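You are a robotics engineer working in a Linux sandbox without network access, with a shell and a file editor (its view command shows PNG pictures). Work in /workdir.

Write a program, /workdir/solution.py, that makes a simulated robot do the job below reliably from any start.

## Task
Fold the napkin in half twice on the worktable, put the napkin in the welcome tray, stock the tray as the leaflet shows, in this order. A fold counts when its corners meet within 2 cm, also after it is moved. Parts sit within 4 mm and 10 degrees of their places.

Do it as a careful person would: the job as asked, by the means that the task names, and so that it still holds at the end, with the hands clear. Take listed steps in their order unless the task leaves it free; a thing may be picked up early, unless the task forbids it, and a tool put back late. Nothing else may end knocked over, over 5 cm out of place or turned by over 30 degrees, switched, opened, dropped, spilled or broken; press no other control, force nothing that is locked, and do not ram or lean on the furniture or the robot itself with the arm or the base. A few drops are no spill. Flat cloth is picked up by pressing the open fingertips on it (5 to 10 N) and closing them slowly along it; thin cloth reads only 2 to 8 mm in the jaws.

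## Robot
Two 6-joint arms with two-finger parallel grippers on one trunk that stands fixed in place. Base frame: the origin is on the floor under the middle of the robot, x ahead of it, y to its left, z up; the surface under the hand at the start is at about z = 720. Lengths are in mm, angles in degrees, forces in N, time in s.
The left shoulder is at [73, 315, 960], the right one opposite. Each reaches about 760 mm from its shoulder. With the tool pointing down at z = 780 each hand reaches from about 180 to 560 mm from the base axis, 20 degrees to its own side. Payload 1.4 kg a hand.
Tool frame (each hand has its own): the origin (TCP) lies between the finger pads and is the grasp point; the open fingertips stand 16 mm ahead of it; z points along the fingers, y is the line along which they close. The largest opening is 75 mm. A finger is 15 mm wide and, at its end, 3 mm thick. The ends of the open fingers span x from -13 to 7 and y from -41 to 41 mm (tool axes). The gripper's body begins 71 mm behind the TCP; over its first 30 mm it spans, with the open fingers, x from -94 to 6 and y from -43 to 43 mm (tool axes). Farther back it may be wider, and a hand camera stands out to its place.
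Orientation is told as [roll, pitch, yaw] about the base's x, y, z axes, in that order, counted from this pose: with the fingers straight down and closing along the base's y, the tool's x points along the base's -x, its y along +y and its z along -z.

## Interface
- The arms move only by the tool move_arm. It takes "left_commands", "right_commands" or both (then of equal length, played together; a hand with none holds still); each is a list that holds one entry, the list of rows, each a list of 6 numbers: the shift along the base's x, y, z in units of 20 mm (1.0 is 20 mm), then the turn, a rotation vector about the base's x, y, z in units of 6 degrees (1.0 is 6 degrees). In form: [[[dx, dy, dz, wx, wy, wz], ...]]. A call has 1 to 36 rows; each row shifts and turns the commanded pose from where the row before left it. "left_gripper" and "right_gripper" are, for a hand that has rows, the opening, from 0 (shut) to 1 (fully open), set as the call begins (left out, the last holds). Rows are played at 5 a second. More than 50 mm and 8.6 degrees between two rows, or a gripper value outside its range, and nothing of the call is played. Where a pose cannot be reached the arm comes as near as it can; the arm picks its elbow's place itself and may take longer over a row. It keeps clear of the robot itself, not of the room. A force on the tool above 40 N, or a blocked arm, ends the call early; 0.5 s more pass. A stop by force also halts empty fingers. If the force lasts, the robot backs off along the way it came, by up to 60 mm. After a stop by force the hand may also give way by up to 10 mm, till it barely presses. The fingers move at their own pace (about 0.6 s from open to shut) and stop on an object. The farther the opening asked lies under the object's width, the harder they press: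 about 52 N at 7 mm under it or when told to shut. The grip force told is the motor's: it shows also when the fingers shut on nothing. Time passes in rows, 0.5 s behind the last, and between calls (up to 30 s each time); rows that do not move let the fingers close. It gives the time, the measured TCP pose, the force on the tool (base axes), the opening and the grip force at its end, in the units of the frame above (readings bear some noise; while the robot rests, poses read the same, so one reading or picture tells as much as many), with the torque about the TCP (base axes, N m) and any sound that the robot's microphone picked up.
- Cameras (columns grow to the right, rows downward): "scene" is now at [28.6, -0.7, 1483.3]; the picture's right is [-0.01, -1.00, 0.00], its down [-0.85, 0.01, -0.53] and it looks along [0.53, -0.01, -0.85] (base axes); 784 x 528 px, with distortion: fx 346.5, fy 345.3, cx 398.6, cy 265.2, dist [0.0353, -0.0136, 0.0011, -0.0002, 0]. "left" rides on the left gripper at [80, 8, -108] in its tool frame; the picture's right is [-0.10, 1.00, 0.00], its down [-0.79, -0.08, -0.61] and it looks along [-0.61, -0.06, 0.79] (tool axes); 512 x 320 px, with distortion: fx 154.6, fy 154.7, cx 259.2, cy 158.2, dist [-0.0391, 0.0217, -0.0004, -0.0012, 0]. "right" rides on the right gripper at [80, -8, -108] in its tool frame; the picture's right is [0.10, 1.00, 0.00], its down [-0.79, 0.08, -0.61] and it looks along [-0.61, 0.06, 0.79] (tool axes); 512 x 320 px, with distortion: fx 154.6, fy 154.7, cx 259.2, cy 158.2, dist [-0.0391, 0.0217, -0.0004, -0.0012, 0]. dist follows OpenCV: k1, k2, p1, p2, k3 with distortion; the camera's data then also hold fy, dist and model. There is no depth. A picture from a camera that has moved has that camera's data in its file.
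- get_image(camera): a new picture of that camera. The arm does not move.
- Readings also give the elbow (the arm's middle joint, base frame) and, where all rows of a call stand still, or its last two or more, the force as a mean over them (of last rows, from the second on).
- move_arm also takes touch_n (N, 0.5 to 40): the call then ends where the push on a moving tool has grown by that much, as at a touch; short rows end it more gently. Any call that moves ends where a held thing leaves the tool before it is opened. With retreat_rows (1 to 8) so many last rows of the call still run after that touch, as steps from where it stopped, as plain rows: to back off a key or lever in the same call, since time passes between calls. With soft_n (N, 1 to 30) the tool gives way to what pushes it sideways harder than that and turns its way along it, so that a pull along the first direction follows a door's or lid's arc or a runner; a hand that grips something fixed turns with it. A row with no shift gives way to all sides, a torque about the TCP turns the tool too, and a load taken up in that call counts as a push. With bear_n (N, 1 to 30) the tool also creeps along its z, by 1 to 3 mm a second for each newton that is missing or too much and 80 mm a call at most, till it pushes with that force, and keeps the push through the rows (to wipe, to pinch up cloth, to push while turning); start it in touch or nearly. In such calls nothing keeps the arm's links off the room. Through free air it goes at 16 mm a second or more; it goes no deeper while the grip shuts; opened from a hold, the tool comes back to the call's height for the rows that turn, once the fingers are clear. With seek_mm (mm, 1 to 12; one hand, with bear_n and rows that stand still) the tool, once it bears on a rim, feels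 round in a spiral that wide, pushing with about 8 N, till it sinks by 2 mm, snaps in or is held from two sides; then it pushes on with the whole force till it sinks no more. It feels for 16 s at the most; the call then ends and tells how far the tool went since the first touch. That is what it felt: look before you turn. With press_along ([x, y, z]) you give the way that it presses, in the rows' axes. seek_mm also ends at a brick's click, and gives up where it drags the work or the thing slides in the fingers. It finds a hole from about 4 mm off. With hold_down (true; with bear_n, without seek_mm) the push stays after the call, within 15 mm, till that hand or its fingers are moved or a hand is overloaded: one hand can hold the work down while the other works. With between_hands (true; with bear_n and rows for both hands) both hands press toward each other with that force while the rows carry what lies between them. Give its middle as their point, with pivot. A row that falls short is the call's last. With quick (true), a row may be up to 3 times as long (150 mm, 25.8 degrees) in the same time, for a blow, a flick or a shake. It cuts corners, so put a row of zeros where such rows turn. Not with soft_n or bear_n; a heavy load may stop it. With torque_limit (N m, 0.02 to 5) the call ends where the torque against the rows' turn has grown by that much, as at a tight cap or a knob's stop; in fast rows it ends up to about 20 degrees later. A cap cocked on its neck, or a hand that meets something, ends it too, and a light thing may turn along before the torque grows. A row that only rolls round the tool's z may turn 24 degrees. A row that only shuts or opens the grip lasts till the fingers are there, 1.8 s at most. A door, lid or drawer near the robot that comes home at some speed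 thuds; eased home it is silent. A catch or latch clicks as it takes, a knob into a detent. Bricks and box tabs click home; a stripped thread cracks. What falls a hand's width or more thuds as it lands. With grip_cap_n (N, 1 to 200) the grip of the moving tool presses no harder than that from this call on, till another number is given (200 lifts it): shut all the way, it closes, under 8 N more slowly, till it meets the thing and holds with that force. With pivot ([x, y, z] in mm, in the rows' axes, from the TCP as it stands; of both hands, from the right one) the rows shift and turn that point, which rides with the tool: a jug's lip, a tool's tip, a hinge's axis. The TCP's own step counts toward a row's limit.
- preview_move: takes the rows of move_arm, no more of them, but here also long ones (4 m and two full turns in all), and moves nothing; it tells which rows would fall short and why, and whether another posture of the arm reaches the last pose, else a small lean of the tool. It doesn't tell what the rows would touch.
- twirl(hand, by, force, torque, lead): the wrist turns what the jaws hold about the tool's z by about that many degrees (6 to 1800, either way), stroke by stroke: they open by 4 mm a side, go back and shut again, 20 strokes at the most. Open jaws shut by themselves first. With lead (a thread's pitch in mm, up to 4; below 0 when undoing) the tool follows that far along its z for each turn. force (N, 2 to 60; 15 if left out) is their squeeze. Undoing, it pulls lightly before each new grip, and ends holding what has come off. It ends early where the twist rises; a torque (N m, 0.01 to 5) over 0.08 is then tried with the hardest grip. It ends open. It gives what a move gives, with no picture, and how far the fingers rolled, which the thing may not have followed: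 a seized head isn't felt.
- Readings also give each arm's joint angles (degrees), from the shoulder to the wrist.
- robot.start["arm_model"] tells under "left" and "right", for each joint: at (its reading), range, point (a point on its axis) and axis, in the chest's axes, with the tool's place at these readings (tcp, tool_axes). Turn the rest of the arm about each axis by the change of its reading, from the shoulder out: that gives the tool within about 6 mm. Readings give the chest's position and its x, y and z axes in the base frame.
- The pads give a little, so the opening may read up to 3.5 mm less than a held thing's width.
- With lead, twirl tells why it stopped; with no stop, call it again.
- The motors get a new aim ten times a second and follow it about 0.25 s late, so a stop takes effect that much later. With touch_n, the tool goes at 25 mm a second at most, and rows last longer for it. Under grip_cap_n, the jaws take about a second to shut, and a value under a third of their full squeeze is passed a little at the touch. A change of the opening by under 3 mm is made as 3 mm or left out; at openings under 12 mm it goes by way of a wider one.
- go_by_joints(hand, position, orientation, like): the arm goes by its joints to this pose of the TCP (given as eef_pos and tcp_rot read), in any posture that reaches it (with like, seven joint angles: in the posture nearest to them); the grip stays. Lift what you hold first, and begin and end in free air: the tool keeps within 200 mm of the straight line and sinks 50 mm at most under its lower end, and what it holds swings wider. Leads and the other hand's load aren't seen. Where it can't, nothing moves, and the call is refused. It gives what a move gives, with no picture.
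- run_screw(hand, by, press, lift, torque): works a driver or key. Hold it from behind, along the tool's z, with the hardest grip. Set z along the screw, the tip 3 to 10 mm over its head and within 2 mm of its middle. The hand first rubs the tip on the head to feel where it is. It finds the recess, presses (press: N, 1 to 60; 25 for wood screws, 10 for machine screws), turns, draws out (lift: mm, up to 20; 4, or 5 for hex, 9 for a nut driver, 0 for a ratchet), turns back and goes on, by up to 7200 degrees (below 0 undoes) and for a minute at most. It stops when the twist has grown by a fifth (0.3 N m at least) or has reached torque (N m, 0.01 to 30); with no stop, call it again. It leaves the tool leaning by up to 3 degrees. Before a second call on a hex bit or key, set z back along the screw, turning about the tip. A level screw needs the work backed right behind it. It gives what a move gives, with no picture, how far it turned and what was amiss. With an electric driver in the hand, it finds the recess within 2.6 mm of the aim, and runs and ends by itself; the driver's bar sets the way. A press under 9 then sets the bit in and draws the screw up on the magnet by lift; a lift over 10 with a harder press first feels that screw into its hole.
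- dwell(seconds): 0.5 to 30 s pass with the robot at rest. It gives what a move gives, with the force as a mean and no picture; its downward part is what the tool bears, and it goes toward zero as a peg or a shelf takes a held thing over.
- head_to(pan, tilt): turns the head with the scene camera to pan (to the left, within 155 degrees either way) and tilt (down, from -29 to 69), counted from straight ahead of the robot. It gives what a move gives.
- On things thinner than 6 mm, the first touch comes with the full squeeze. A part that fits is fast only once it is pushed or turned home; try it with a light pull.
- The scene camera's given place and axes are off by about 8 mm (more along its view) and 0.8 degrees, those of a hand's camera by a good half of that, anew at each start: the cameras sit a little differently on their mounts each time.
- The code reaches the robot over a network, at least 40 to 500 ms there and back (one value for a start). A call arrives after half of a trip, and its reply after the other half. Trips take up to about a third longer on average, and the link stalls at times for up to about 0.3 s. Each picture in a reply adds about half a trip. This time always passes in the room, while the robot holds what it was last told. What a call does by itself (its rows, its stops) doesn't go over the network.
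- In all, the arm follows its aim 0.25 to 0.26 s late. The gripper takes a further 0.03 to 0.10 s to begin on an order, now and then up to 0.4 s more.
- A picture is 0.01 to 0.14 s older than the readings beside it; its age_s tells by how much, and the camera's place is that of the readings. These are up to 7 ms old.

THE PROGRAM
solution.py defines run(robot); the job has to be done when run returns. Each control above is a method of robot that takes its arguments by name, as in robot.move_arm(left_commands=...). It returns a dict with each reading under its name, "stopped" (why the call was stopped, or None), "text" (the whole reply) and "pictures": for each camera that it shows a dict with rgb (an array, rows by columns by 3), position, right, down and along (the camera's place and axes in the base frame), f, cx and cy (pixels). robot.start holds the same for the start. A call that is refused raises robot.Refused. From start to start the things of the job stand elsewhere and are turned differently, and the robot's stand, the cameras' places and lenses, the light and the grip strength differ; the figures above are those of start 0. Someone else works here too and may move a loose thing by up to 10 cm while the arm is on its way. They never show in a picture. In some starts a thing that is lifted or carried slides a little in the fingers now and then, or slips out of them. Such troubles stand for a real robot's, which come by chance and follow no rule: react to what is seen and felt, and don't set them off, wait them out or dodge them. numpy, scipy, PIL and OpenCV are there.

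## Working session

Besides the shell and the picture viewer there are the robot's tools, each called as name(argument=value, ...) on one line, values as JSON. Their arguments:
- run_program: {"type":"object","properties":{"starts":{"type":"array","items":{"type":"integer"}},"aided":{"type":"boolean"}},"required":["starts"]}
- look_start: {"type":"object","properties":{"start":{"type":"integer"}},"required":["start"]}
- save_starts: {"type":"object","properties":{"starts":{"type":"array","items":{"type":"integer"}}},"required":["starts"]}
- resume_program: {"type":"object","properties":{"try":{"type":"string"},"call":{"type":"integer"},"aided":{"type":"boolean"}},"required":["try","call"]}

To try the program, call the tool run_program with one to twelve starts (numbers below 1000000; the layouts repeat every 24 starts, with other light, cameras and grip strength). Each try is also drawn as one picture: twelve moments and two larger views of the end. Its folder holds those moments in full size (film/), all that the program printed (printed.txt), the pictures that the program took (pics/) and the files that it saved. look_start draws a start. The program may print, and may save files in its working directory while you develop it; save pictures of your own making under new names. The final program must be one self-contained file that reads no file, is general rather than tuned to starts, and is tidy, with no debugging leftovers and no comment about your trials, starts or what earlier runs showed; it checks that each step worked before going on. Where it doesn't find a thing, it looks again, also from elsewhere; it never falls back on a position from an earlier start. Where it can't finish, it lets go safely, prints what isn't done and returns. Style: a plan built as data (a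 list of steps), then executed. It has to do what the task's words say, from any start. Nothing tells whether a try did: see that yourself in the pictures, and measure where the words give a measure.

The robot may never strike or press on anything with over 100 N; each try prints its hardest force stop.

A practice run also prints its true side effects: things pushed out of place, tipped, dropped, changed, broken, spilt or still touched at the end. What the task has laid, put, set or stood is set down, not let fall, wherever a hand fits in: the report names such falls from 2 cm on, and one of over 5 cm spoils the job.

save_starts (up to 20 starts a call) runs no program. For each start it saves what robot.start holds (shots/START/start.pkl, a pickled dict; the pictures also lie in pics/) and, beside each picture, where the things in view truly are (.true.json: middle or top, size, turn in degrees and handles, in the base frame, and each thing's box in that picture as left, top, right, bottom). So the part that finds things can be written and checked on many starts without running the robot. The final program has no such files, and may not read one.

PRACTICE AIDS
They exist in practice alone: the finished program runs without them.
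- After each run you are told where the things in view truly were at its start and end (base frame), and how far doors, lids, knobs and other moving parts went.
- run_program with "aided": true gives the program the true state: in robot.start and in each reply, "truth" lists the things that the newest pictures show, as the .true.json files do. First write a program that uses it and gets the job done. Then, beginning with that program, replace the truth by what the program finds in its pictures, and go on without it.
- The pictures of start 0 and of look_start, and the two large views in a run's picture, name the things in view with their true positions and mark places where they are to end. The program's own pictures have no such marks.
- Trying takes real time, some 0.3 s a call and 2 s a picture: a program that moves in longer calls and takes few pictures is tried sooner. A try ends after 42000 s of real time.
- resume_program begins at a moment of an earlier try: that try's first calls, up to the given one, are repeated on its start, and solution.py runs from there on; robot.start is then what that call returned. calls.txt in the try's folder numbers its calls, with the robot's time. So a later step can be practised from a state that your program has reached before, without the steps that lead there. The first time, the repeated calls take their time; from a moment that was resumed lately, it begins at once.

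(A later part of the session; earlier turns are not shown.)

View /workdir/dev/m0.png

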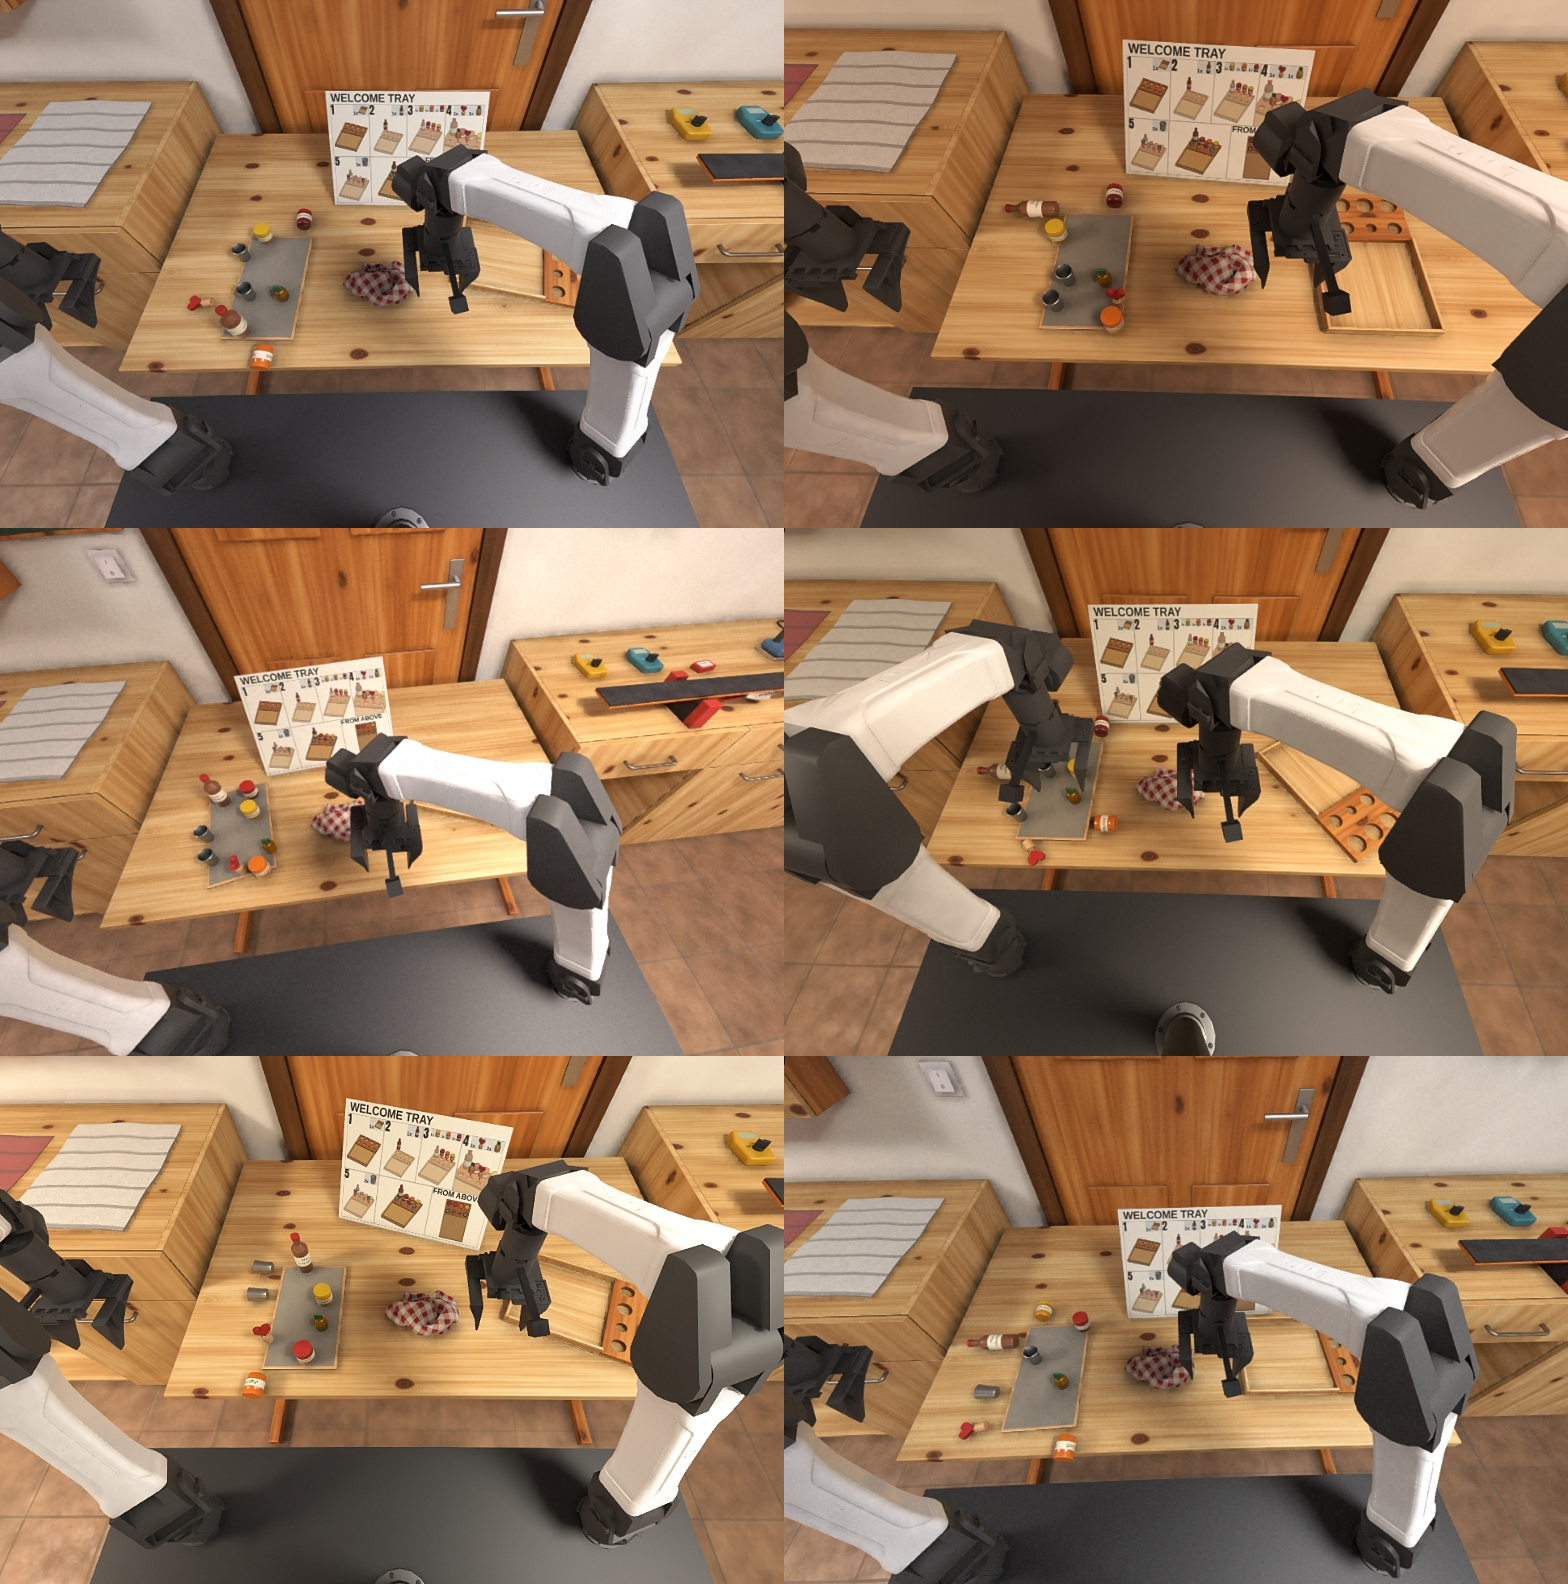

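View /workdir/dev/m1.png

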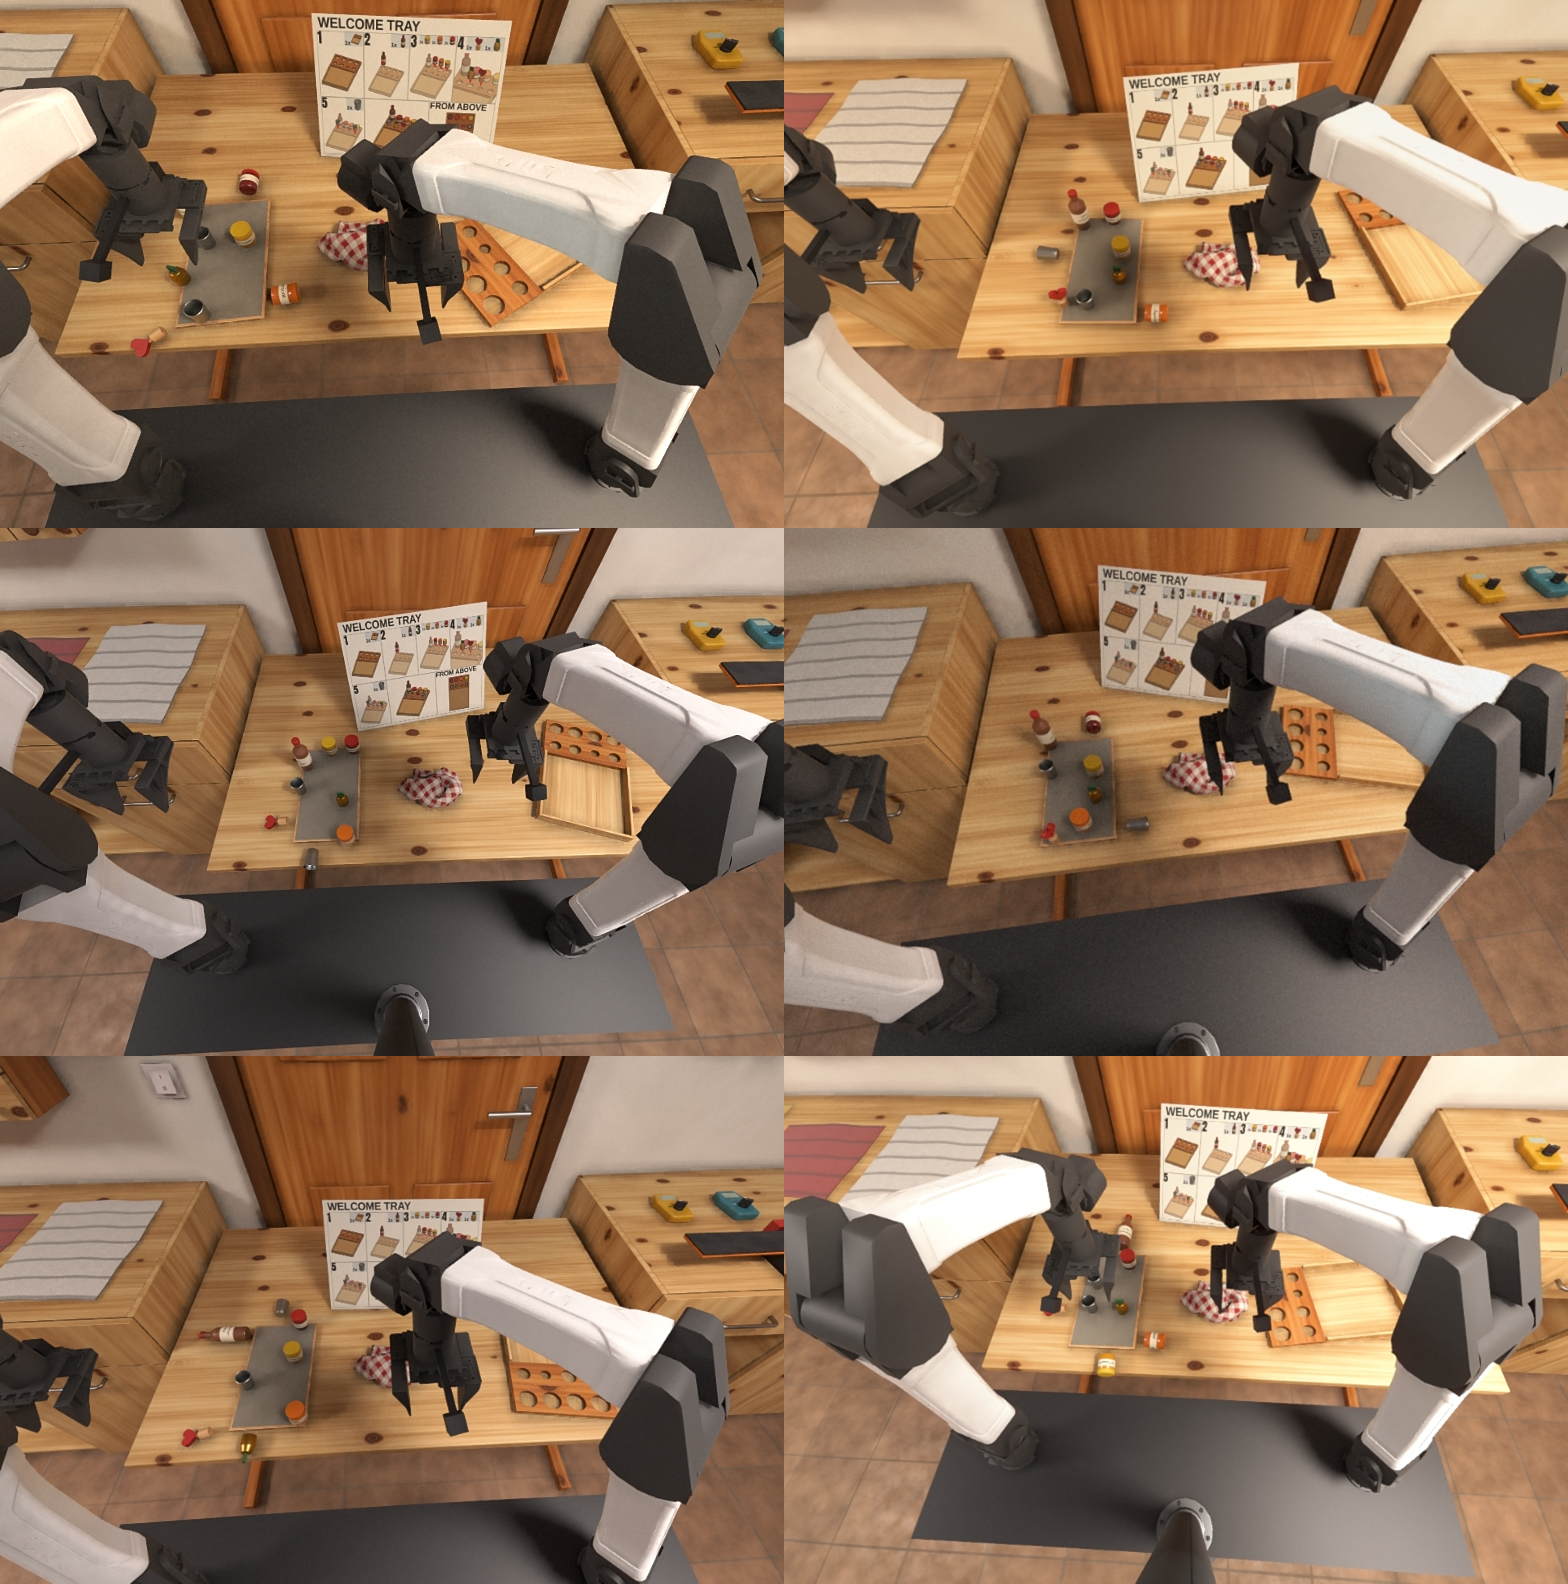

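View /workdir/dev/m2.png

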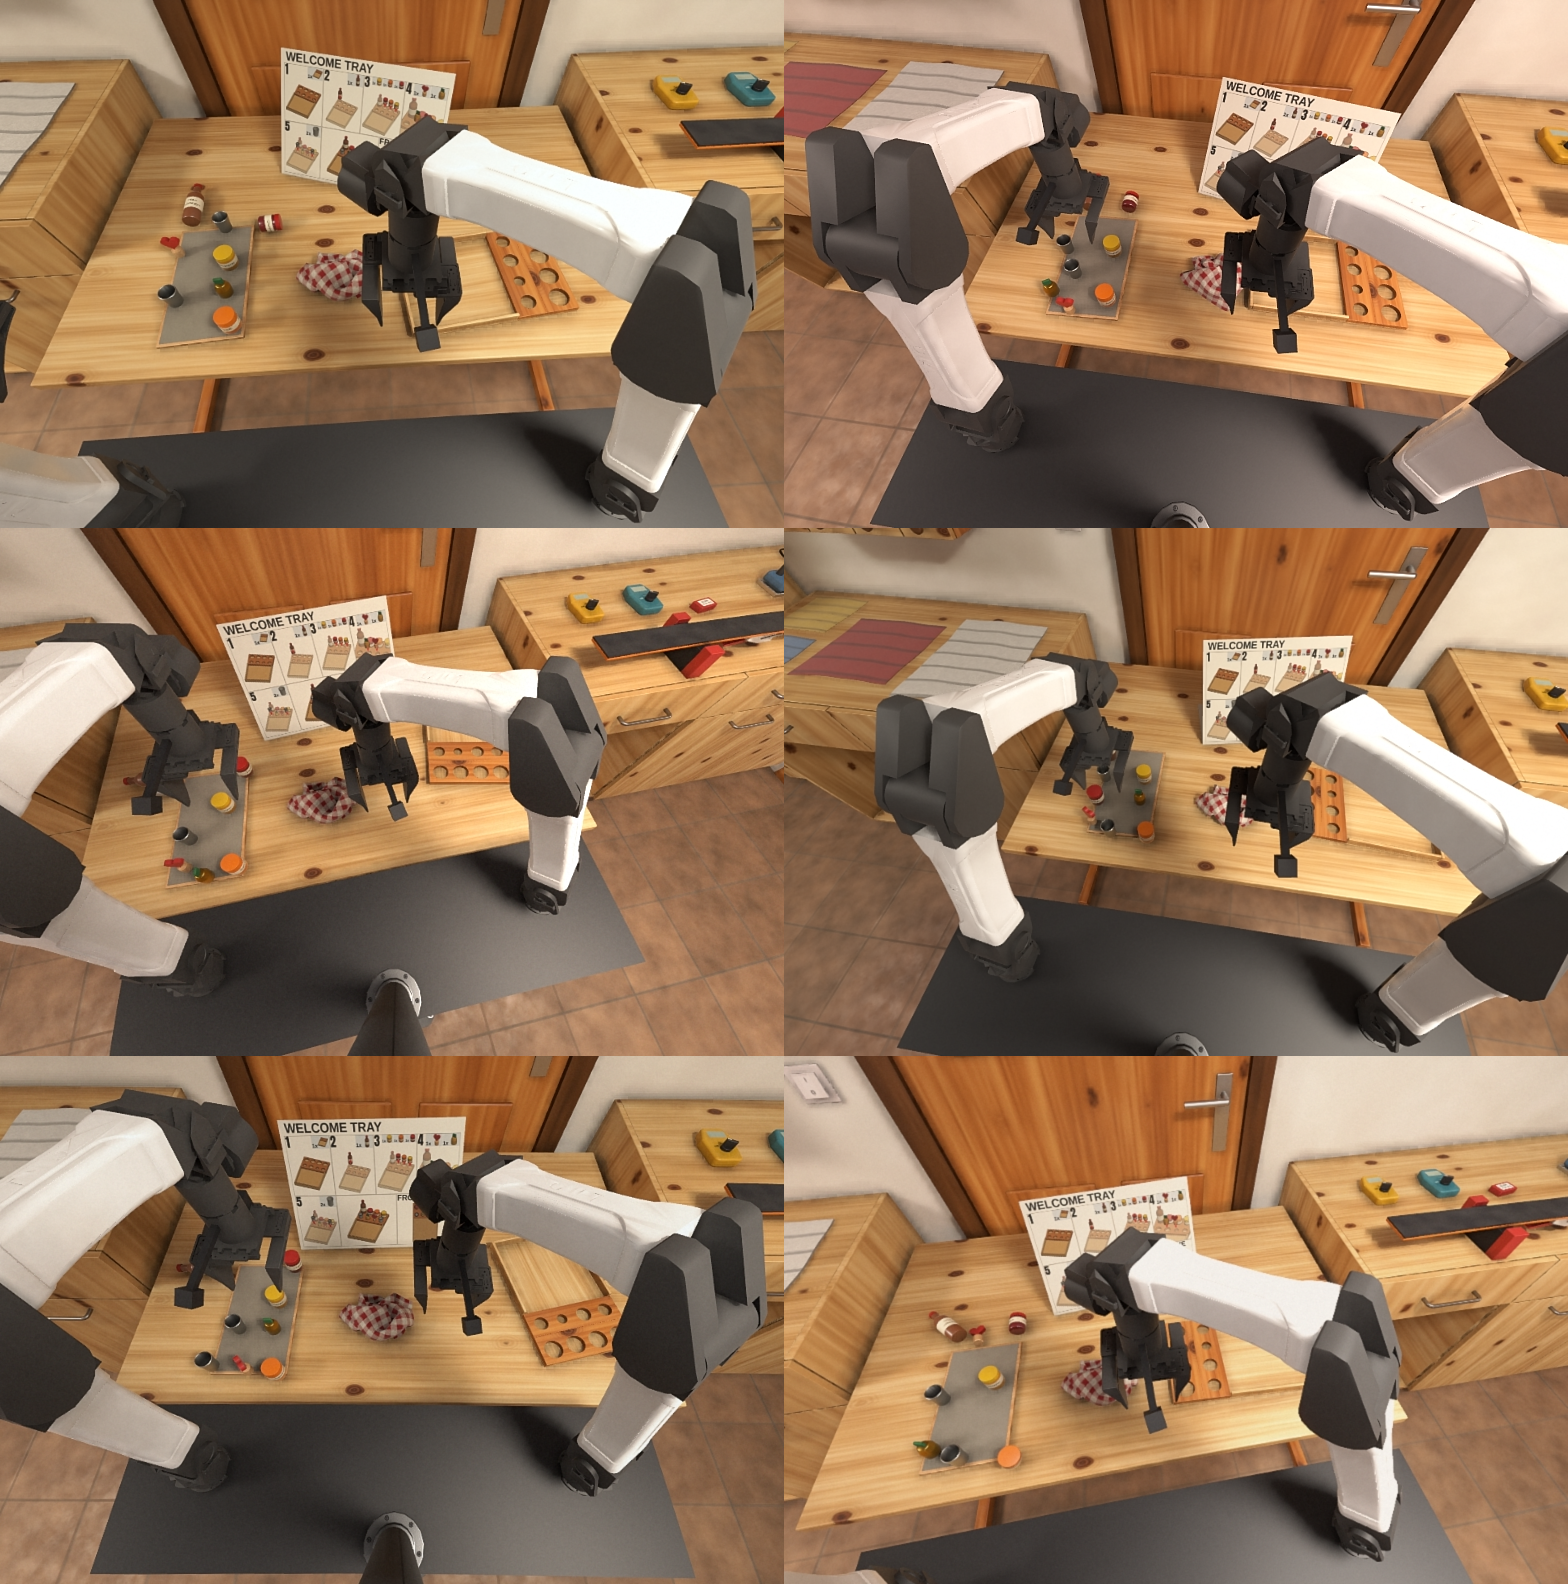

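View /workdir/dev/m3.png

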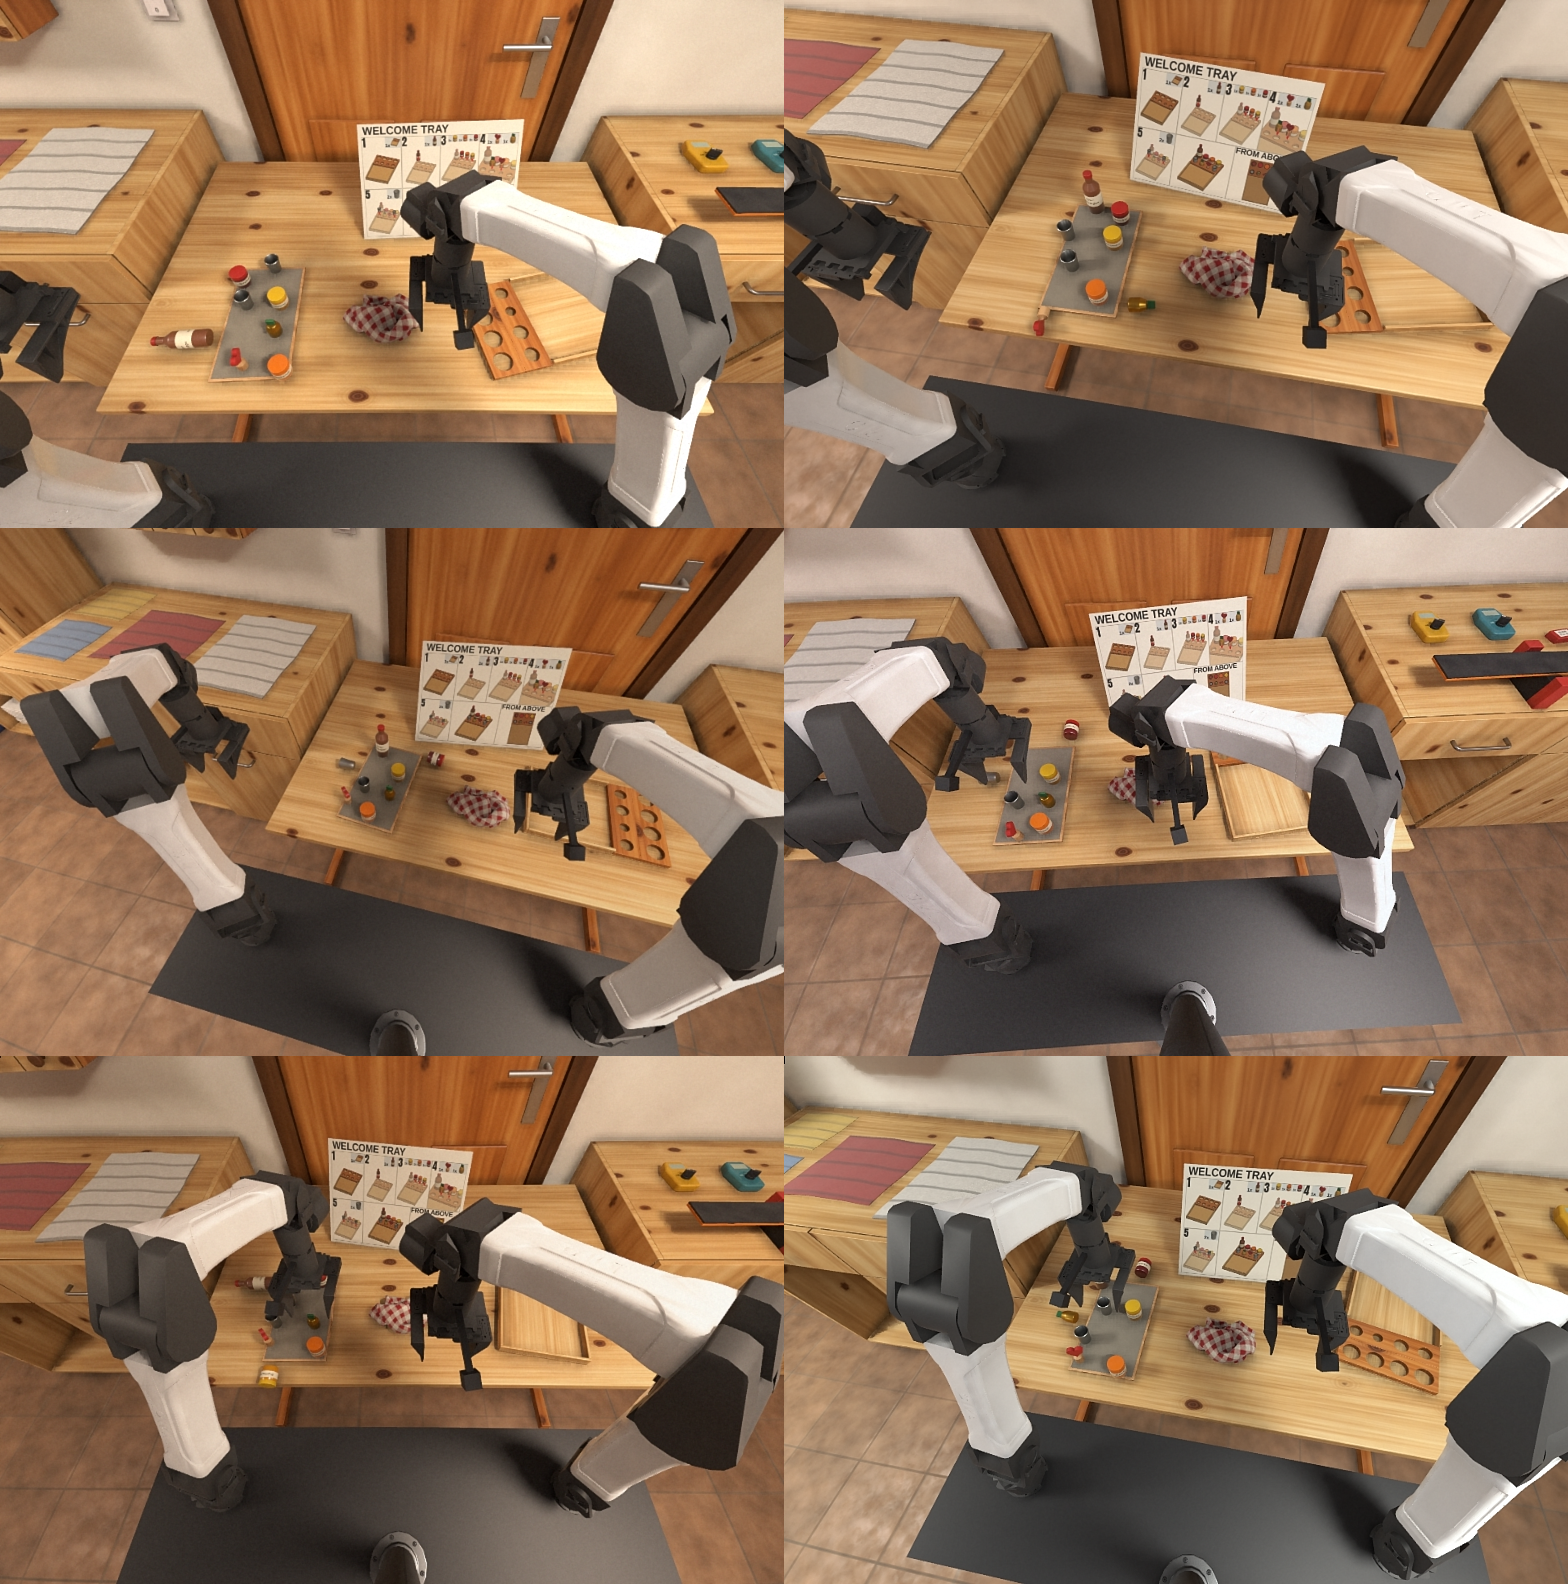

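```bash
cd /workdir; python3 -c "
import json,glob
for i in range(24):
    T={}
    for c in ['scene','left','right']:
        for t in json.load(open(f'shots/{i}/pics/000_{c}.true.json'))['things']:
            T[(t['name'],str(t.get('centre',t.get('top'))))]=t
    print('---',i)
    for t in T.values():
        if t['name']=='napkin': print('  napkin',t['centre'],t['top_z'],t['lies_open'],t['own_corners'])
        else: print('  ',t['name'],[int(x) for x in t.get('centre',t.get('top'))],[int(x) for x in t['size']],int(t['yaw']),t.get('tilt',''))
" > dev/truth.txt; head -90 dev/truth.txt
```

```text
--- 0
  napkin [457.0, 40.0, 742.0] 780.0 0.2 [[462.0, 38.0, 720.0], [503.0, -40.0, 725.0], [401.0, 6.0, 721.0], [464.0, 132.0, 721.0]]
   worktable [660, -5, 720] [1230, 800] -90 
   welcome tray [536, -276, 726] [212, 214] 166 
   welcome tray [521, -337, 734] [228, 356, 28] 166 0
   schnapps flask [333, 363, 790] [40, 40, 122] -149 0
   cranberry jam jar [661, 262, 740] [40, 40, 48] -86 90
   apricot jam jar [267, 301, 740] [40, 40, 48] 87 90
   little honey jar [602, 360, 753] [40, 40, 48] -122 0
   pewter cup [539, 404, 751] [36, 35, 44] 52 0
   pewter cup [424, 365, 751] [36, 35, 44] -92 0
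   souvenir cow bell [422, 285, 757] [32, 32, 56] -92 0
   wooden heart [410, 481, 730] [38, 22, 60] 179 99
   pantry board [463, 324, 724] [170, 300, 9] -92 0
--- 1
  napkin [457.0, -60.0, 742.0] 780.0 0.2 [[462.0, -62.0, 720.0], [503.0, -140.0, 725.0], [401.0, -94.0, 721.0], [464.0, 32.0, 721.0]]
   worktable [660, -105, 720] [1230, 800] -90 
   welcome tray [431, -384, 726] [212, 214] -90 
   welcome tray [494, -384, 734] [228, 356, 28] -90 0
   schnapps flask [609, 392, 740] [40, 40, 122] 180 90
   cranberry jam jar [654, 196, 740] [40, 40, 48] 95 90
   apricot jam jar [322, 159, 753] [40, 40, 48] 1 0
   little honey jar [534, 312, 753] [40, 40, 48] -153 0
   pewter cup [360, 285, 751] [36, 35, 44] 122 0
   pewter cup [420, 270, 751] [36, 35, 44] -90 0
   souvenir cow bell [420, 190, 757] [32, 32, 56] -90 0
   wooden heart [369, 155, 759] [38, 22, 60] 92 0
   pantry board [460, 230, 724] [170, 300, 9] -90 0
--- 2
  napkin [507.0, 90.0, 742.0] 780.0 0.2 [[512.0, 88.0, 720.0], [553.0, 10.0, 725.0], [451.0, 56.0, 721.0], [514.0, 182.0, 721.0]]
   worktable [710, 45, 720] [1230, 800] -90 
   welcome tray [589, -256, 726] [212, 214] 158 
   welcome tray [565, -314, 734] [228, 356, 28] 158 0
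   schnapps flask [622, 447, 790] [40, 40, 122] -78 0
   cranberry jam jar [638, 369, 753] [40, 40, 48] -78 0
   apricot jam jar [387, 305, 753] [40, 40, 48] -1 0
   little honey jar [565, 354, 753] [40, 40, 48] -78 0
   pewter cup [501, 464, 751] [36, 35, 44] 85 0
   pewter cup [429, 436, 751] [36, 35, 44] -13 0
   souvenir cow bell [446, 292, 757] [32, 32, 56] 97 0
   wooden heart [394, 359, 759] [38, 22, 60] -172 0
   pantry board [522, 386, 724] [170, 300, 9] -78 0
--- 3
  napkin [457.0, 40.0, 742.0] 780.0 0.2 [[462.0, 38.0, 720.0], [503.0, -40.0, 725.0], [401.0, 6.0, 721.0], [464.0, 132.0, 721.0]]
   worktable [660, -5, 720] [1230, 800] -90 
   welcome tray [536, -342, 726] [212, 214] 124 
   welcome tray [484, -378, 734] [228, 356, 28] 124 0
   schnapps flask [494, 492, 740] [40, 40, 122] -1 90
   cranberry jam jar [652, 255, 740] [40, 40, 48] 93 90
   apricot jam jar [351, 200, 740] [40, 40, 48] 1 90
   little honey jar [495, 290, 753] [40, 40, 48] -90 0
   pewter cup [495, 370, 751] [36, 35, 44] -90 0
   pewter cup [367, 412, 751] [36, 35, 44] 123 0
   souvenir cow bell [420, 290, 757] [32, 32, 56] -90 0
   wooden heart [280, 363, 730] [38, 22, 60] 129 99
   pantry board [460, 330, 724] [170, 300, 9] -90 0
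--- 4
  napkin [507.0, -60.0, 742.0] 780.0 0.2 [[512.0, -62.0, 720.0], [553.0, -140.0, 725.0], [451.0, -94.0, 721.0], [514.0, 32.0, 721.0]]
   worktable [710, -105, 720] [1230, 800] -90 
   welcome tray [546, -400, 726] [212, 214] 156 
   welcome tray [520, -457, 734] [228, 356, 28] 156 0
   schnapps flask [651, 252, 790] [40, 40, 122] -50 0
   cranberry jam jar [388, 215, 753] [40, 40, 48] 89 0
   apricot jam jar [316, 316, 740] [40, 40, 48] -93 90
   little honey jar [545, 190, 753] [40, 40, 48] -90 0
   pewter cup [560, 358, 736] [36, 35, 44] -4 86
   pewter cup [647, 361, 736] [36, 35, 44] 178 86
   souvenir cow bell [470, 190, 757] [32, 32, 56] -90 0
   wooden heart [434, 311, 759] [38, 22, 60] -64 0
   pantry board [510, 230, 724] [170, 300, 9] -90 0
--- 5
  napkin [457.0, 40.0, 742.0] 780.0 0.2 [[462.0, 38.0, 720.0], [503.0, -40.0, 725.0], [401.0, 6.0, 721.0], [464.0, 132.0, 721.0]]
   worktable [660, -5, 720] [1230, 800] -90 
   welcome tray [485, -279, 726] [212, 214] 180 
   welcome tray [485, -342, 734] [228, 356, 28] 180 0
   schnapps flask [541, 495, 740] [40, 40, 122] 1 90
   cranberry jam jar [592, 264, 753] [40, 40, 48] -176 0
   apricot jam jar [258, 251, 739] [40, 40, 48] 107 93
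   little honey jar [644, 383, 740] [40, 40, 48] -89 90
   pewter cup [487, 371, 751] [36, 35, 44] -88 0
   pewter cup [398, 463, 736] [36, 35, 44] -8 86
   souvenir cow bell [415, 288, 757] [32, 32, 56] -88 0
   wooden heart [311, 468, 730] [38, 22, 60] 8 99
   pantry board [454, 329, 724] [170, 300, 9] -88 0
   welcome tray leaflet [721, -66, 853] [420, 193, 265] -89 0
--- 6
  napkin [507.0, 40.0, 742.0] 780.0 0.2 [[512.0, 38.0, 720.0], [553.0, -40.0, 725.0], [451.0, 6.0, 721.0], [514.0, 132.0, 721.0]]
   worktable [710, -5, 720] [1230, 800] -90 
   welcome tray [526, -356, 726] [212, 214] 30 
   welcome tray [494, -302, 734] [228, 356, 28] 30 0
```

```bash
cd /workdir; python3 -c "
import json,glob
import numpy as np
for i in range(24):
    T={}
    for c in ['scene','left','right']:
        for t in json.load(open(f'shots/{i}/pics/000_{c}.true.json'))['things']:
            T[(t['name'],str(t.get('centre',t.get('top'))))]=t
    s=f'{i}: '
    for t in T.values():
        n=t['name']
        ab={'schnapps flask':'F','cranberry jam jar':'cr','apricot jam jar':'ap','little honey jar':'ho','pewter cup':'cup','souvenir cow bell':'bell','wooden heart':'hrt','pantry board':'B','welcome tray':'T','worktable':'W','welcome tray leaflet':'L'}.get(n,n)
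        if n=='napkin': s+=f'N{[int(x) for x in t[\"centre\"][:2]]},{t[\"lies_open\"]} '
        elif n=='welcome tray' and 'top' in t: continue
        else:
            c=t.get('centre',t.get('top'))
            s+=f'{ab}({int(c[0])},{int(c[1])}'+(f',y{int(t[\"yaw\"])}' if (t.get('tilt',0)>5 or ab in 'T B L hrt'.split()) else '')+(',LY' if t.get('tilt',0)>5 else '')+') '
    print(s)
"
python3 -c "
from PIL import Image
W=Image.new('RGB',(1600,1000))
for k,(i,b) in enumerate([(6,(305,5,520,170)),(8,(330,65,495,210)),(20,(405,105,580,230)),(19,(340,45,550,220))]):
    W.paste(Image.open(f'shots/{i}/pics/000_scene.png').crop(b).resize((800,500),Image.LANCZOS),((k%2)*800,(k//2)*500))
W.save('dev/a.png')
"
```

```text
0: N[457, 40],0.2 W(660,-5) T(521,-337,y166) F(333,363) cr(661,262,y-86,LY) ap(267,301,y87,LY) ho(602,360) cup(539,404) cup(424,365) bell(422,285) hrt(410,481,y179,LY) B(463,324,y-92) 
1: N[457, -60],0.2 W(660,-105) T(494,-384,y-90) F(609,392,y180,LY) cr(654,196,y95,LY) ap(322,159) ho(534,312) cup(360,285) cup(420,270) bell(420,190) hrt(369,155,y92) B(460,230,y-90) 
2: N[507, 90],0.2 W(710,45) T(565,-314,y158) F(622,447) cr(638,369) ap(387,305) ho(565,354) cup(501,464) cup(429,436) bell(446,292) hrt(394,359,y-172) B(522,386,y-78) 
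3: N[457, 40],0.2 W(660,-5) T(484,-378,y124) F(494,492,y-1,LY) cr(652,255,y93,LY) ap(351,200,y1,LY) ho(495,290) cup(495,370) cup(367,412) bell(420,290) hrt(280,363,y129,LY) B(460,330,y-90) 
4: N[507, -60],0.2 W(710,-105) T(520,-457,y156) F(651,252) cr(388,215) ap(316,316,y-93,LY) ho(545,190) cup(560,358,y-4,LY) cup(647,361,y178,LY) bell(470,190) hrt(434,311,y-64) B(510,230,y-90) 
5: N[457, 40],0.2 W(660,-5) T(485,-342,y180) F(541,495,y1,LY) cr(592,264) ap(258,251,y107,LY) ho(644,383,y-89,LY) cup(487,371) cup(398,463,y-8,LY) bell(415,288) hrt(311,468,y8,LY) B(454,329,y-88) L(721,-66,y-89) 
6: N[507, 40],0.2 W(710,-5) T(494,-302,y30) F(604,418) cr(688,304,y89,LY) ap(392,195,y7,LY) ho(530,292) cup(525,372) cup(357,353) bell(441,409) hrt(313,444,y37,LY) B(493,330,y-86) 
7: N[507, -110],0.2 W(710,-155) T(568,-573,y-81) F(639,242) cr(654,165) ap(378,53,y176,LY) ho(547,137) cup(408,206) cup(549,315,y173,LY) bell(472,140) hrt(413,261,y108) B(513,178,y-92) 
8: N[457, -110],0.2 W(660,-155) T(484,-542,y-109) F(545,251) cr(601,118) ap(313,124) ho(595,184) cup(263,209,y-89,LY) cup(462,259) bell(420,140) hrt(370,313,y179,LY) B(460,180,y-90) 
9: N[507, -110],0.2 W(710,-155) T(537,-507,y-16) F(644,270) cr(699,158,y92,LY) ap(399,180) ho(541,152) cup(548,261) cup(380,58,y178,LY) bell(466,153) hrt(369,243,y150) B(507,193,y-90) 
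10: N[507, -10],0.2 W(710,-55) T(530,-422,y83) F(624,436,y179,LY) cr(652,237) ap(380,210) ho(545,240) cup(712,300,y-105,LY) cup(471,343) bell(314,311,y-90,LY) hrt(353,429,y-170,LY) B(510,280,y-90) 
11: N[457, -60],0.2 W(660,-105) T(470,-355,y9) F(687,217,y87,LY) cr(570,190) ap(331,94,y-5,LY) ho(262,205,y94,LY) cup(495,270) cup(420,270) bell(420,190) hrt(416,369,y180,LY) B(460,230,y-90) 
12: N[507, 90],0.2 W(710,45) T(484,-220,y-173) F(739,458,y-86,LY) cr(662,263,y9,LY) ap(397,311) ho(552,342) cup(659,370) cup(460,437) bell(478,337) hrt(587,460,y-92) B(515,380,y-86) 
13: N[454, -25],0.2 W(660,-55) T(492,-287,y180) F(686,344,y92,LY) cr(660,233,y-89,LY) ap(358,226) ho(495,243) cup(485,360) cup(418,320) bell(363,360) hrt(320,304,y-89) B(459,282,y-88) 
14: N[407, 90],0.2 W(610,45) T(554,-336,y78) F(561,532,y-4,LY) cr(539,293) ap(273,306) ho(439,336) cup(518,502,y0,LY) cup(367,419) bell(265,375) hrt(297,422,y-92) B(405,378,y-92) 
15: N[507, -60],0.2 W(710,-105) T(549,-413,y-4) F(635,318) cr(474,312) ap(382,152) ho(563,196) cup(379,249) cup(551,310) bell(488,194) hrt(405,305,y-119) B(526,235,y-88) 
16: N[407, 40],0.2 W(610,-5) T(483,-405,y104) F(539,496,y2,LY) cr(551,266) ap(261,265) ho(445,290) cup(278,411) cup(370,370) bell(370,290) hrt(267,329,y-140) B(410,330,y-90) L(719,55,y-87) 
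17: N[457, 90],0.2 W(660,45) T(474,-247,y-2) F(688,488,y134,LY) cr(660,306,y-88,LY) ap(304,279,y84,LY) ho(495,340) cup(325,385) cup(471,451) bell(353,446) hrt(647,407,y-75,LY) B(460,380,y-90) 
18: N[457, 40],0.2 W(660,-5) T(462,-341,y14) F(398,492,y4,LY) cr(559,401) ap(326,255) ho(495,294) cup(492,374) cup(601,328) bell(420,291) hrt(339,343,y8) B(458,332,y-88) 
19: N[507, -10],0.2 W(710,-55) T(537,-367,y11) F(648,323) cr(621,251) ap(401,247) ho(546,250) cup(551,364) cup(470,328) bell(396,151,y9,LY) hrt(329,349,y8,LY) B(510,289,y-89) 
20: N[507, -110],0.2 W(710,-155) T(562,-417,y177) F(637,217) cr(645,45,y170,LY) ap(401,195) ho(554,145) cup(561,312,y-4,LY) cup(487,232) bell(479,153) hrt(435,268,y-135) B(523,189,y-96) 
21: N[457, 90],0.2 W(660,45) T(476,-227,y-84) F(650,537,y-29,LY) cr(659,307,y88,LY) ap(350,340) ho(495,340) cup(505,513,y-2,LY) cup(420,420) bell(420,340) hrt(328,401,y-170) B(460,380,y-90) 
22: N[507, -10],0.2 W(710,-55) T(550,-408,y-100) F(611,434,y1,LY) cr(620,240) ap(388,218) ho(313,330,y-91,LY) cup(545,320) cup(473,347) bell(470,240) hrt(412,352,y38) B(510,280,y-90) 
23: N[457, -10],0.2 W(660,-55) T(598,-443,y76) F(585,361) cr(659,256,y86,LY) ap(326,237) ho(495,240) cup(495,320) cup(398,348) bell(458,421,y-5,LY) hrt(340,342,y108) B(460,280,y-90) 
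```

View /workdir/dev/a.png

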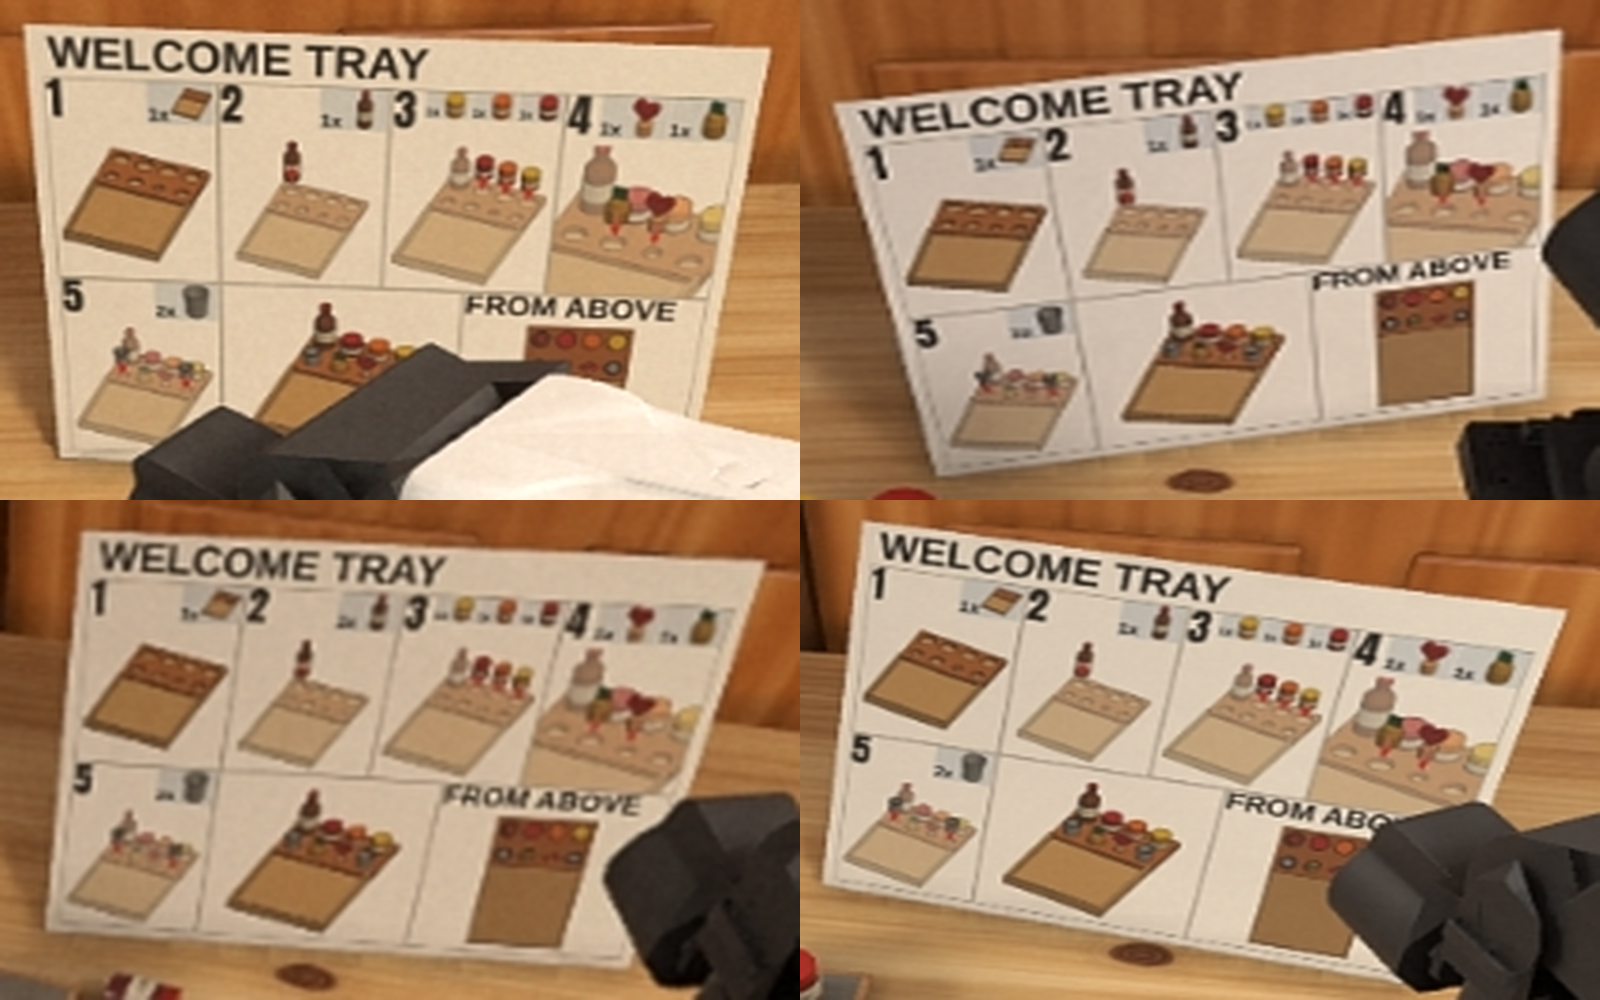

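```bash
cd /workdir; cat > solution.py <<'E'
import numpy as np, time, os, sys
def run(robot):
    t=time.time()
    print(os.getcwd(), [m for m in dir(robot) if not m.startswith('_')])
    print(robot.start.get('truth'))
    def show(r):
        print(round(time.time()-t,1), r['text'], list(r['pictures'].keys()), [k for k in r.keys()])
    r=robot.move_arm(right_commands=[[[0,-2,0,0,0,0]]*12],left_commands=[[[0,0,0,0,0,0]]*12]); show(r)
    r=robot.move_arm(right_commands=[[[0,0,0,0,0,0]]*3]); show(r)
    r=robot.move_arm(right_commands=[[[0,0,0,0,0,0]]*3]); show(r)
    r=robot.get_image(camera='scene'); show(r)
    r=robot.preview_move(right_commands=[[[10,0,0,0,0,0]]*3]); print(r)
    r=robot.move_arm(right_commands=[[[1.5,2,0,0,0,0]]*6]); show(r)
    r=robot.get_image(camera='right'); show(r)
    r=robot.move_arm(right_commands=[[[0,0,0,0,1,0]]*6]); show(r)
    r=robot.get_image(camera='right'); show(r)
    r=robot.head_to(pan=0,tilt=69); show(r)
    r=robot.get_image(camera='scene'); show(r)
    print(r.get('truth'))
E
```

```text
(no output)
```

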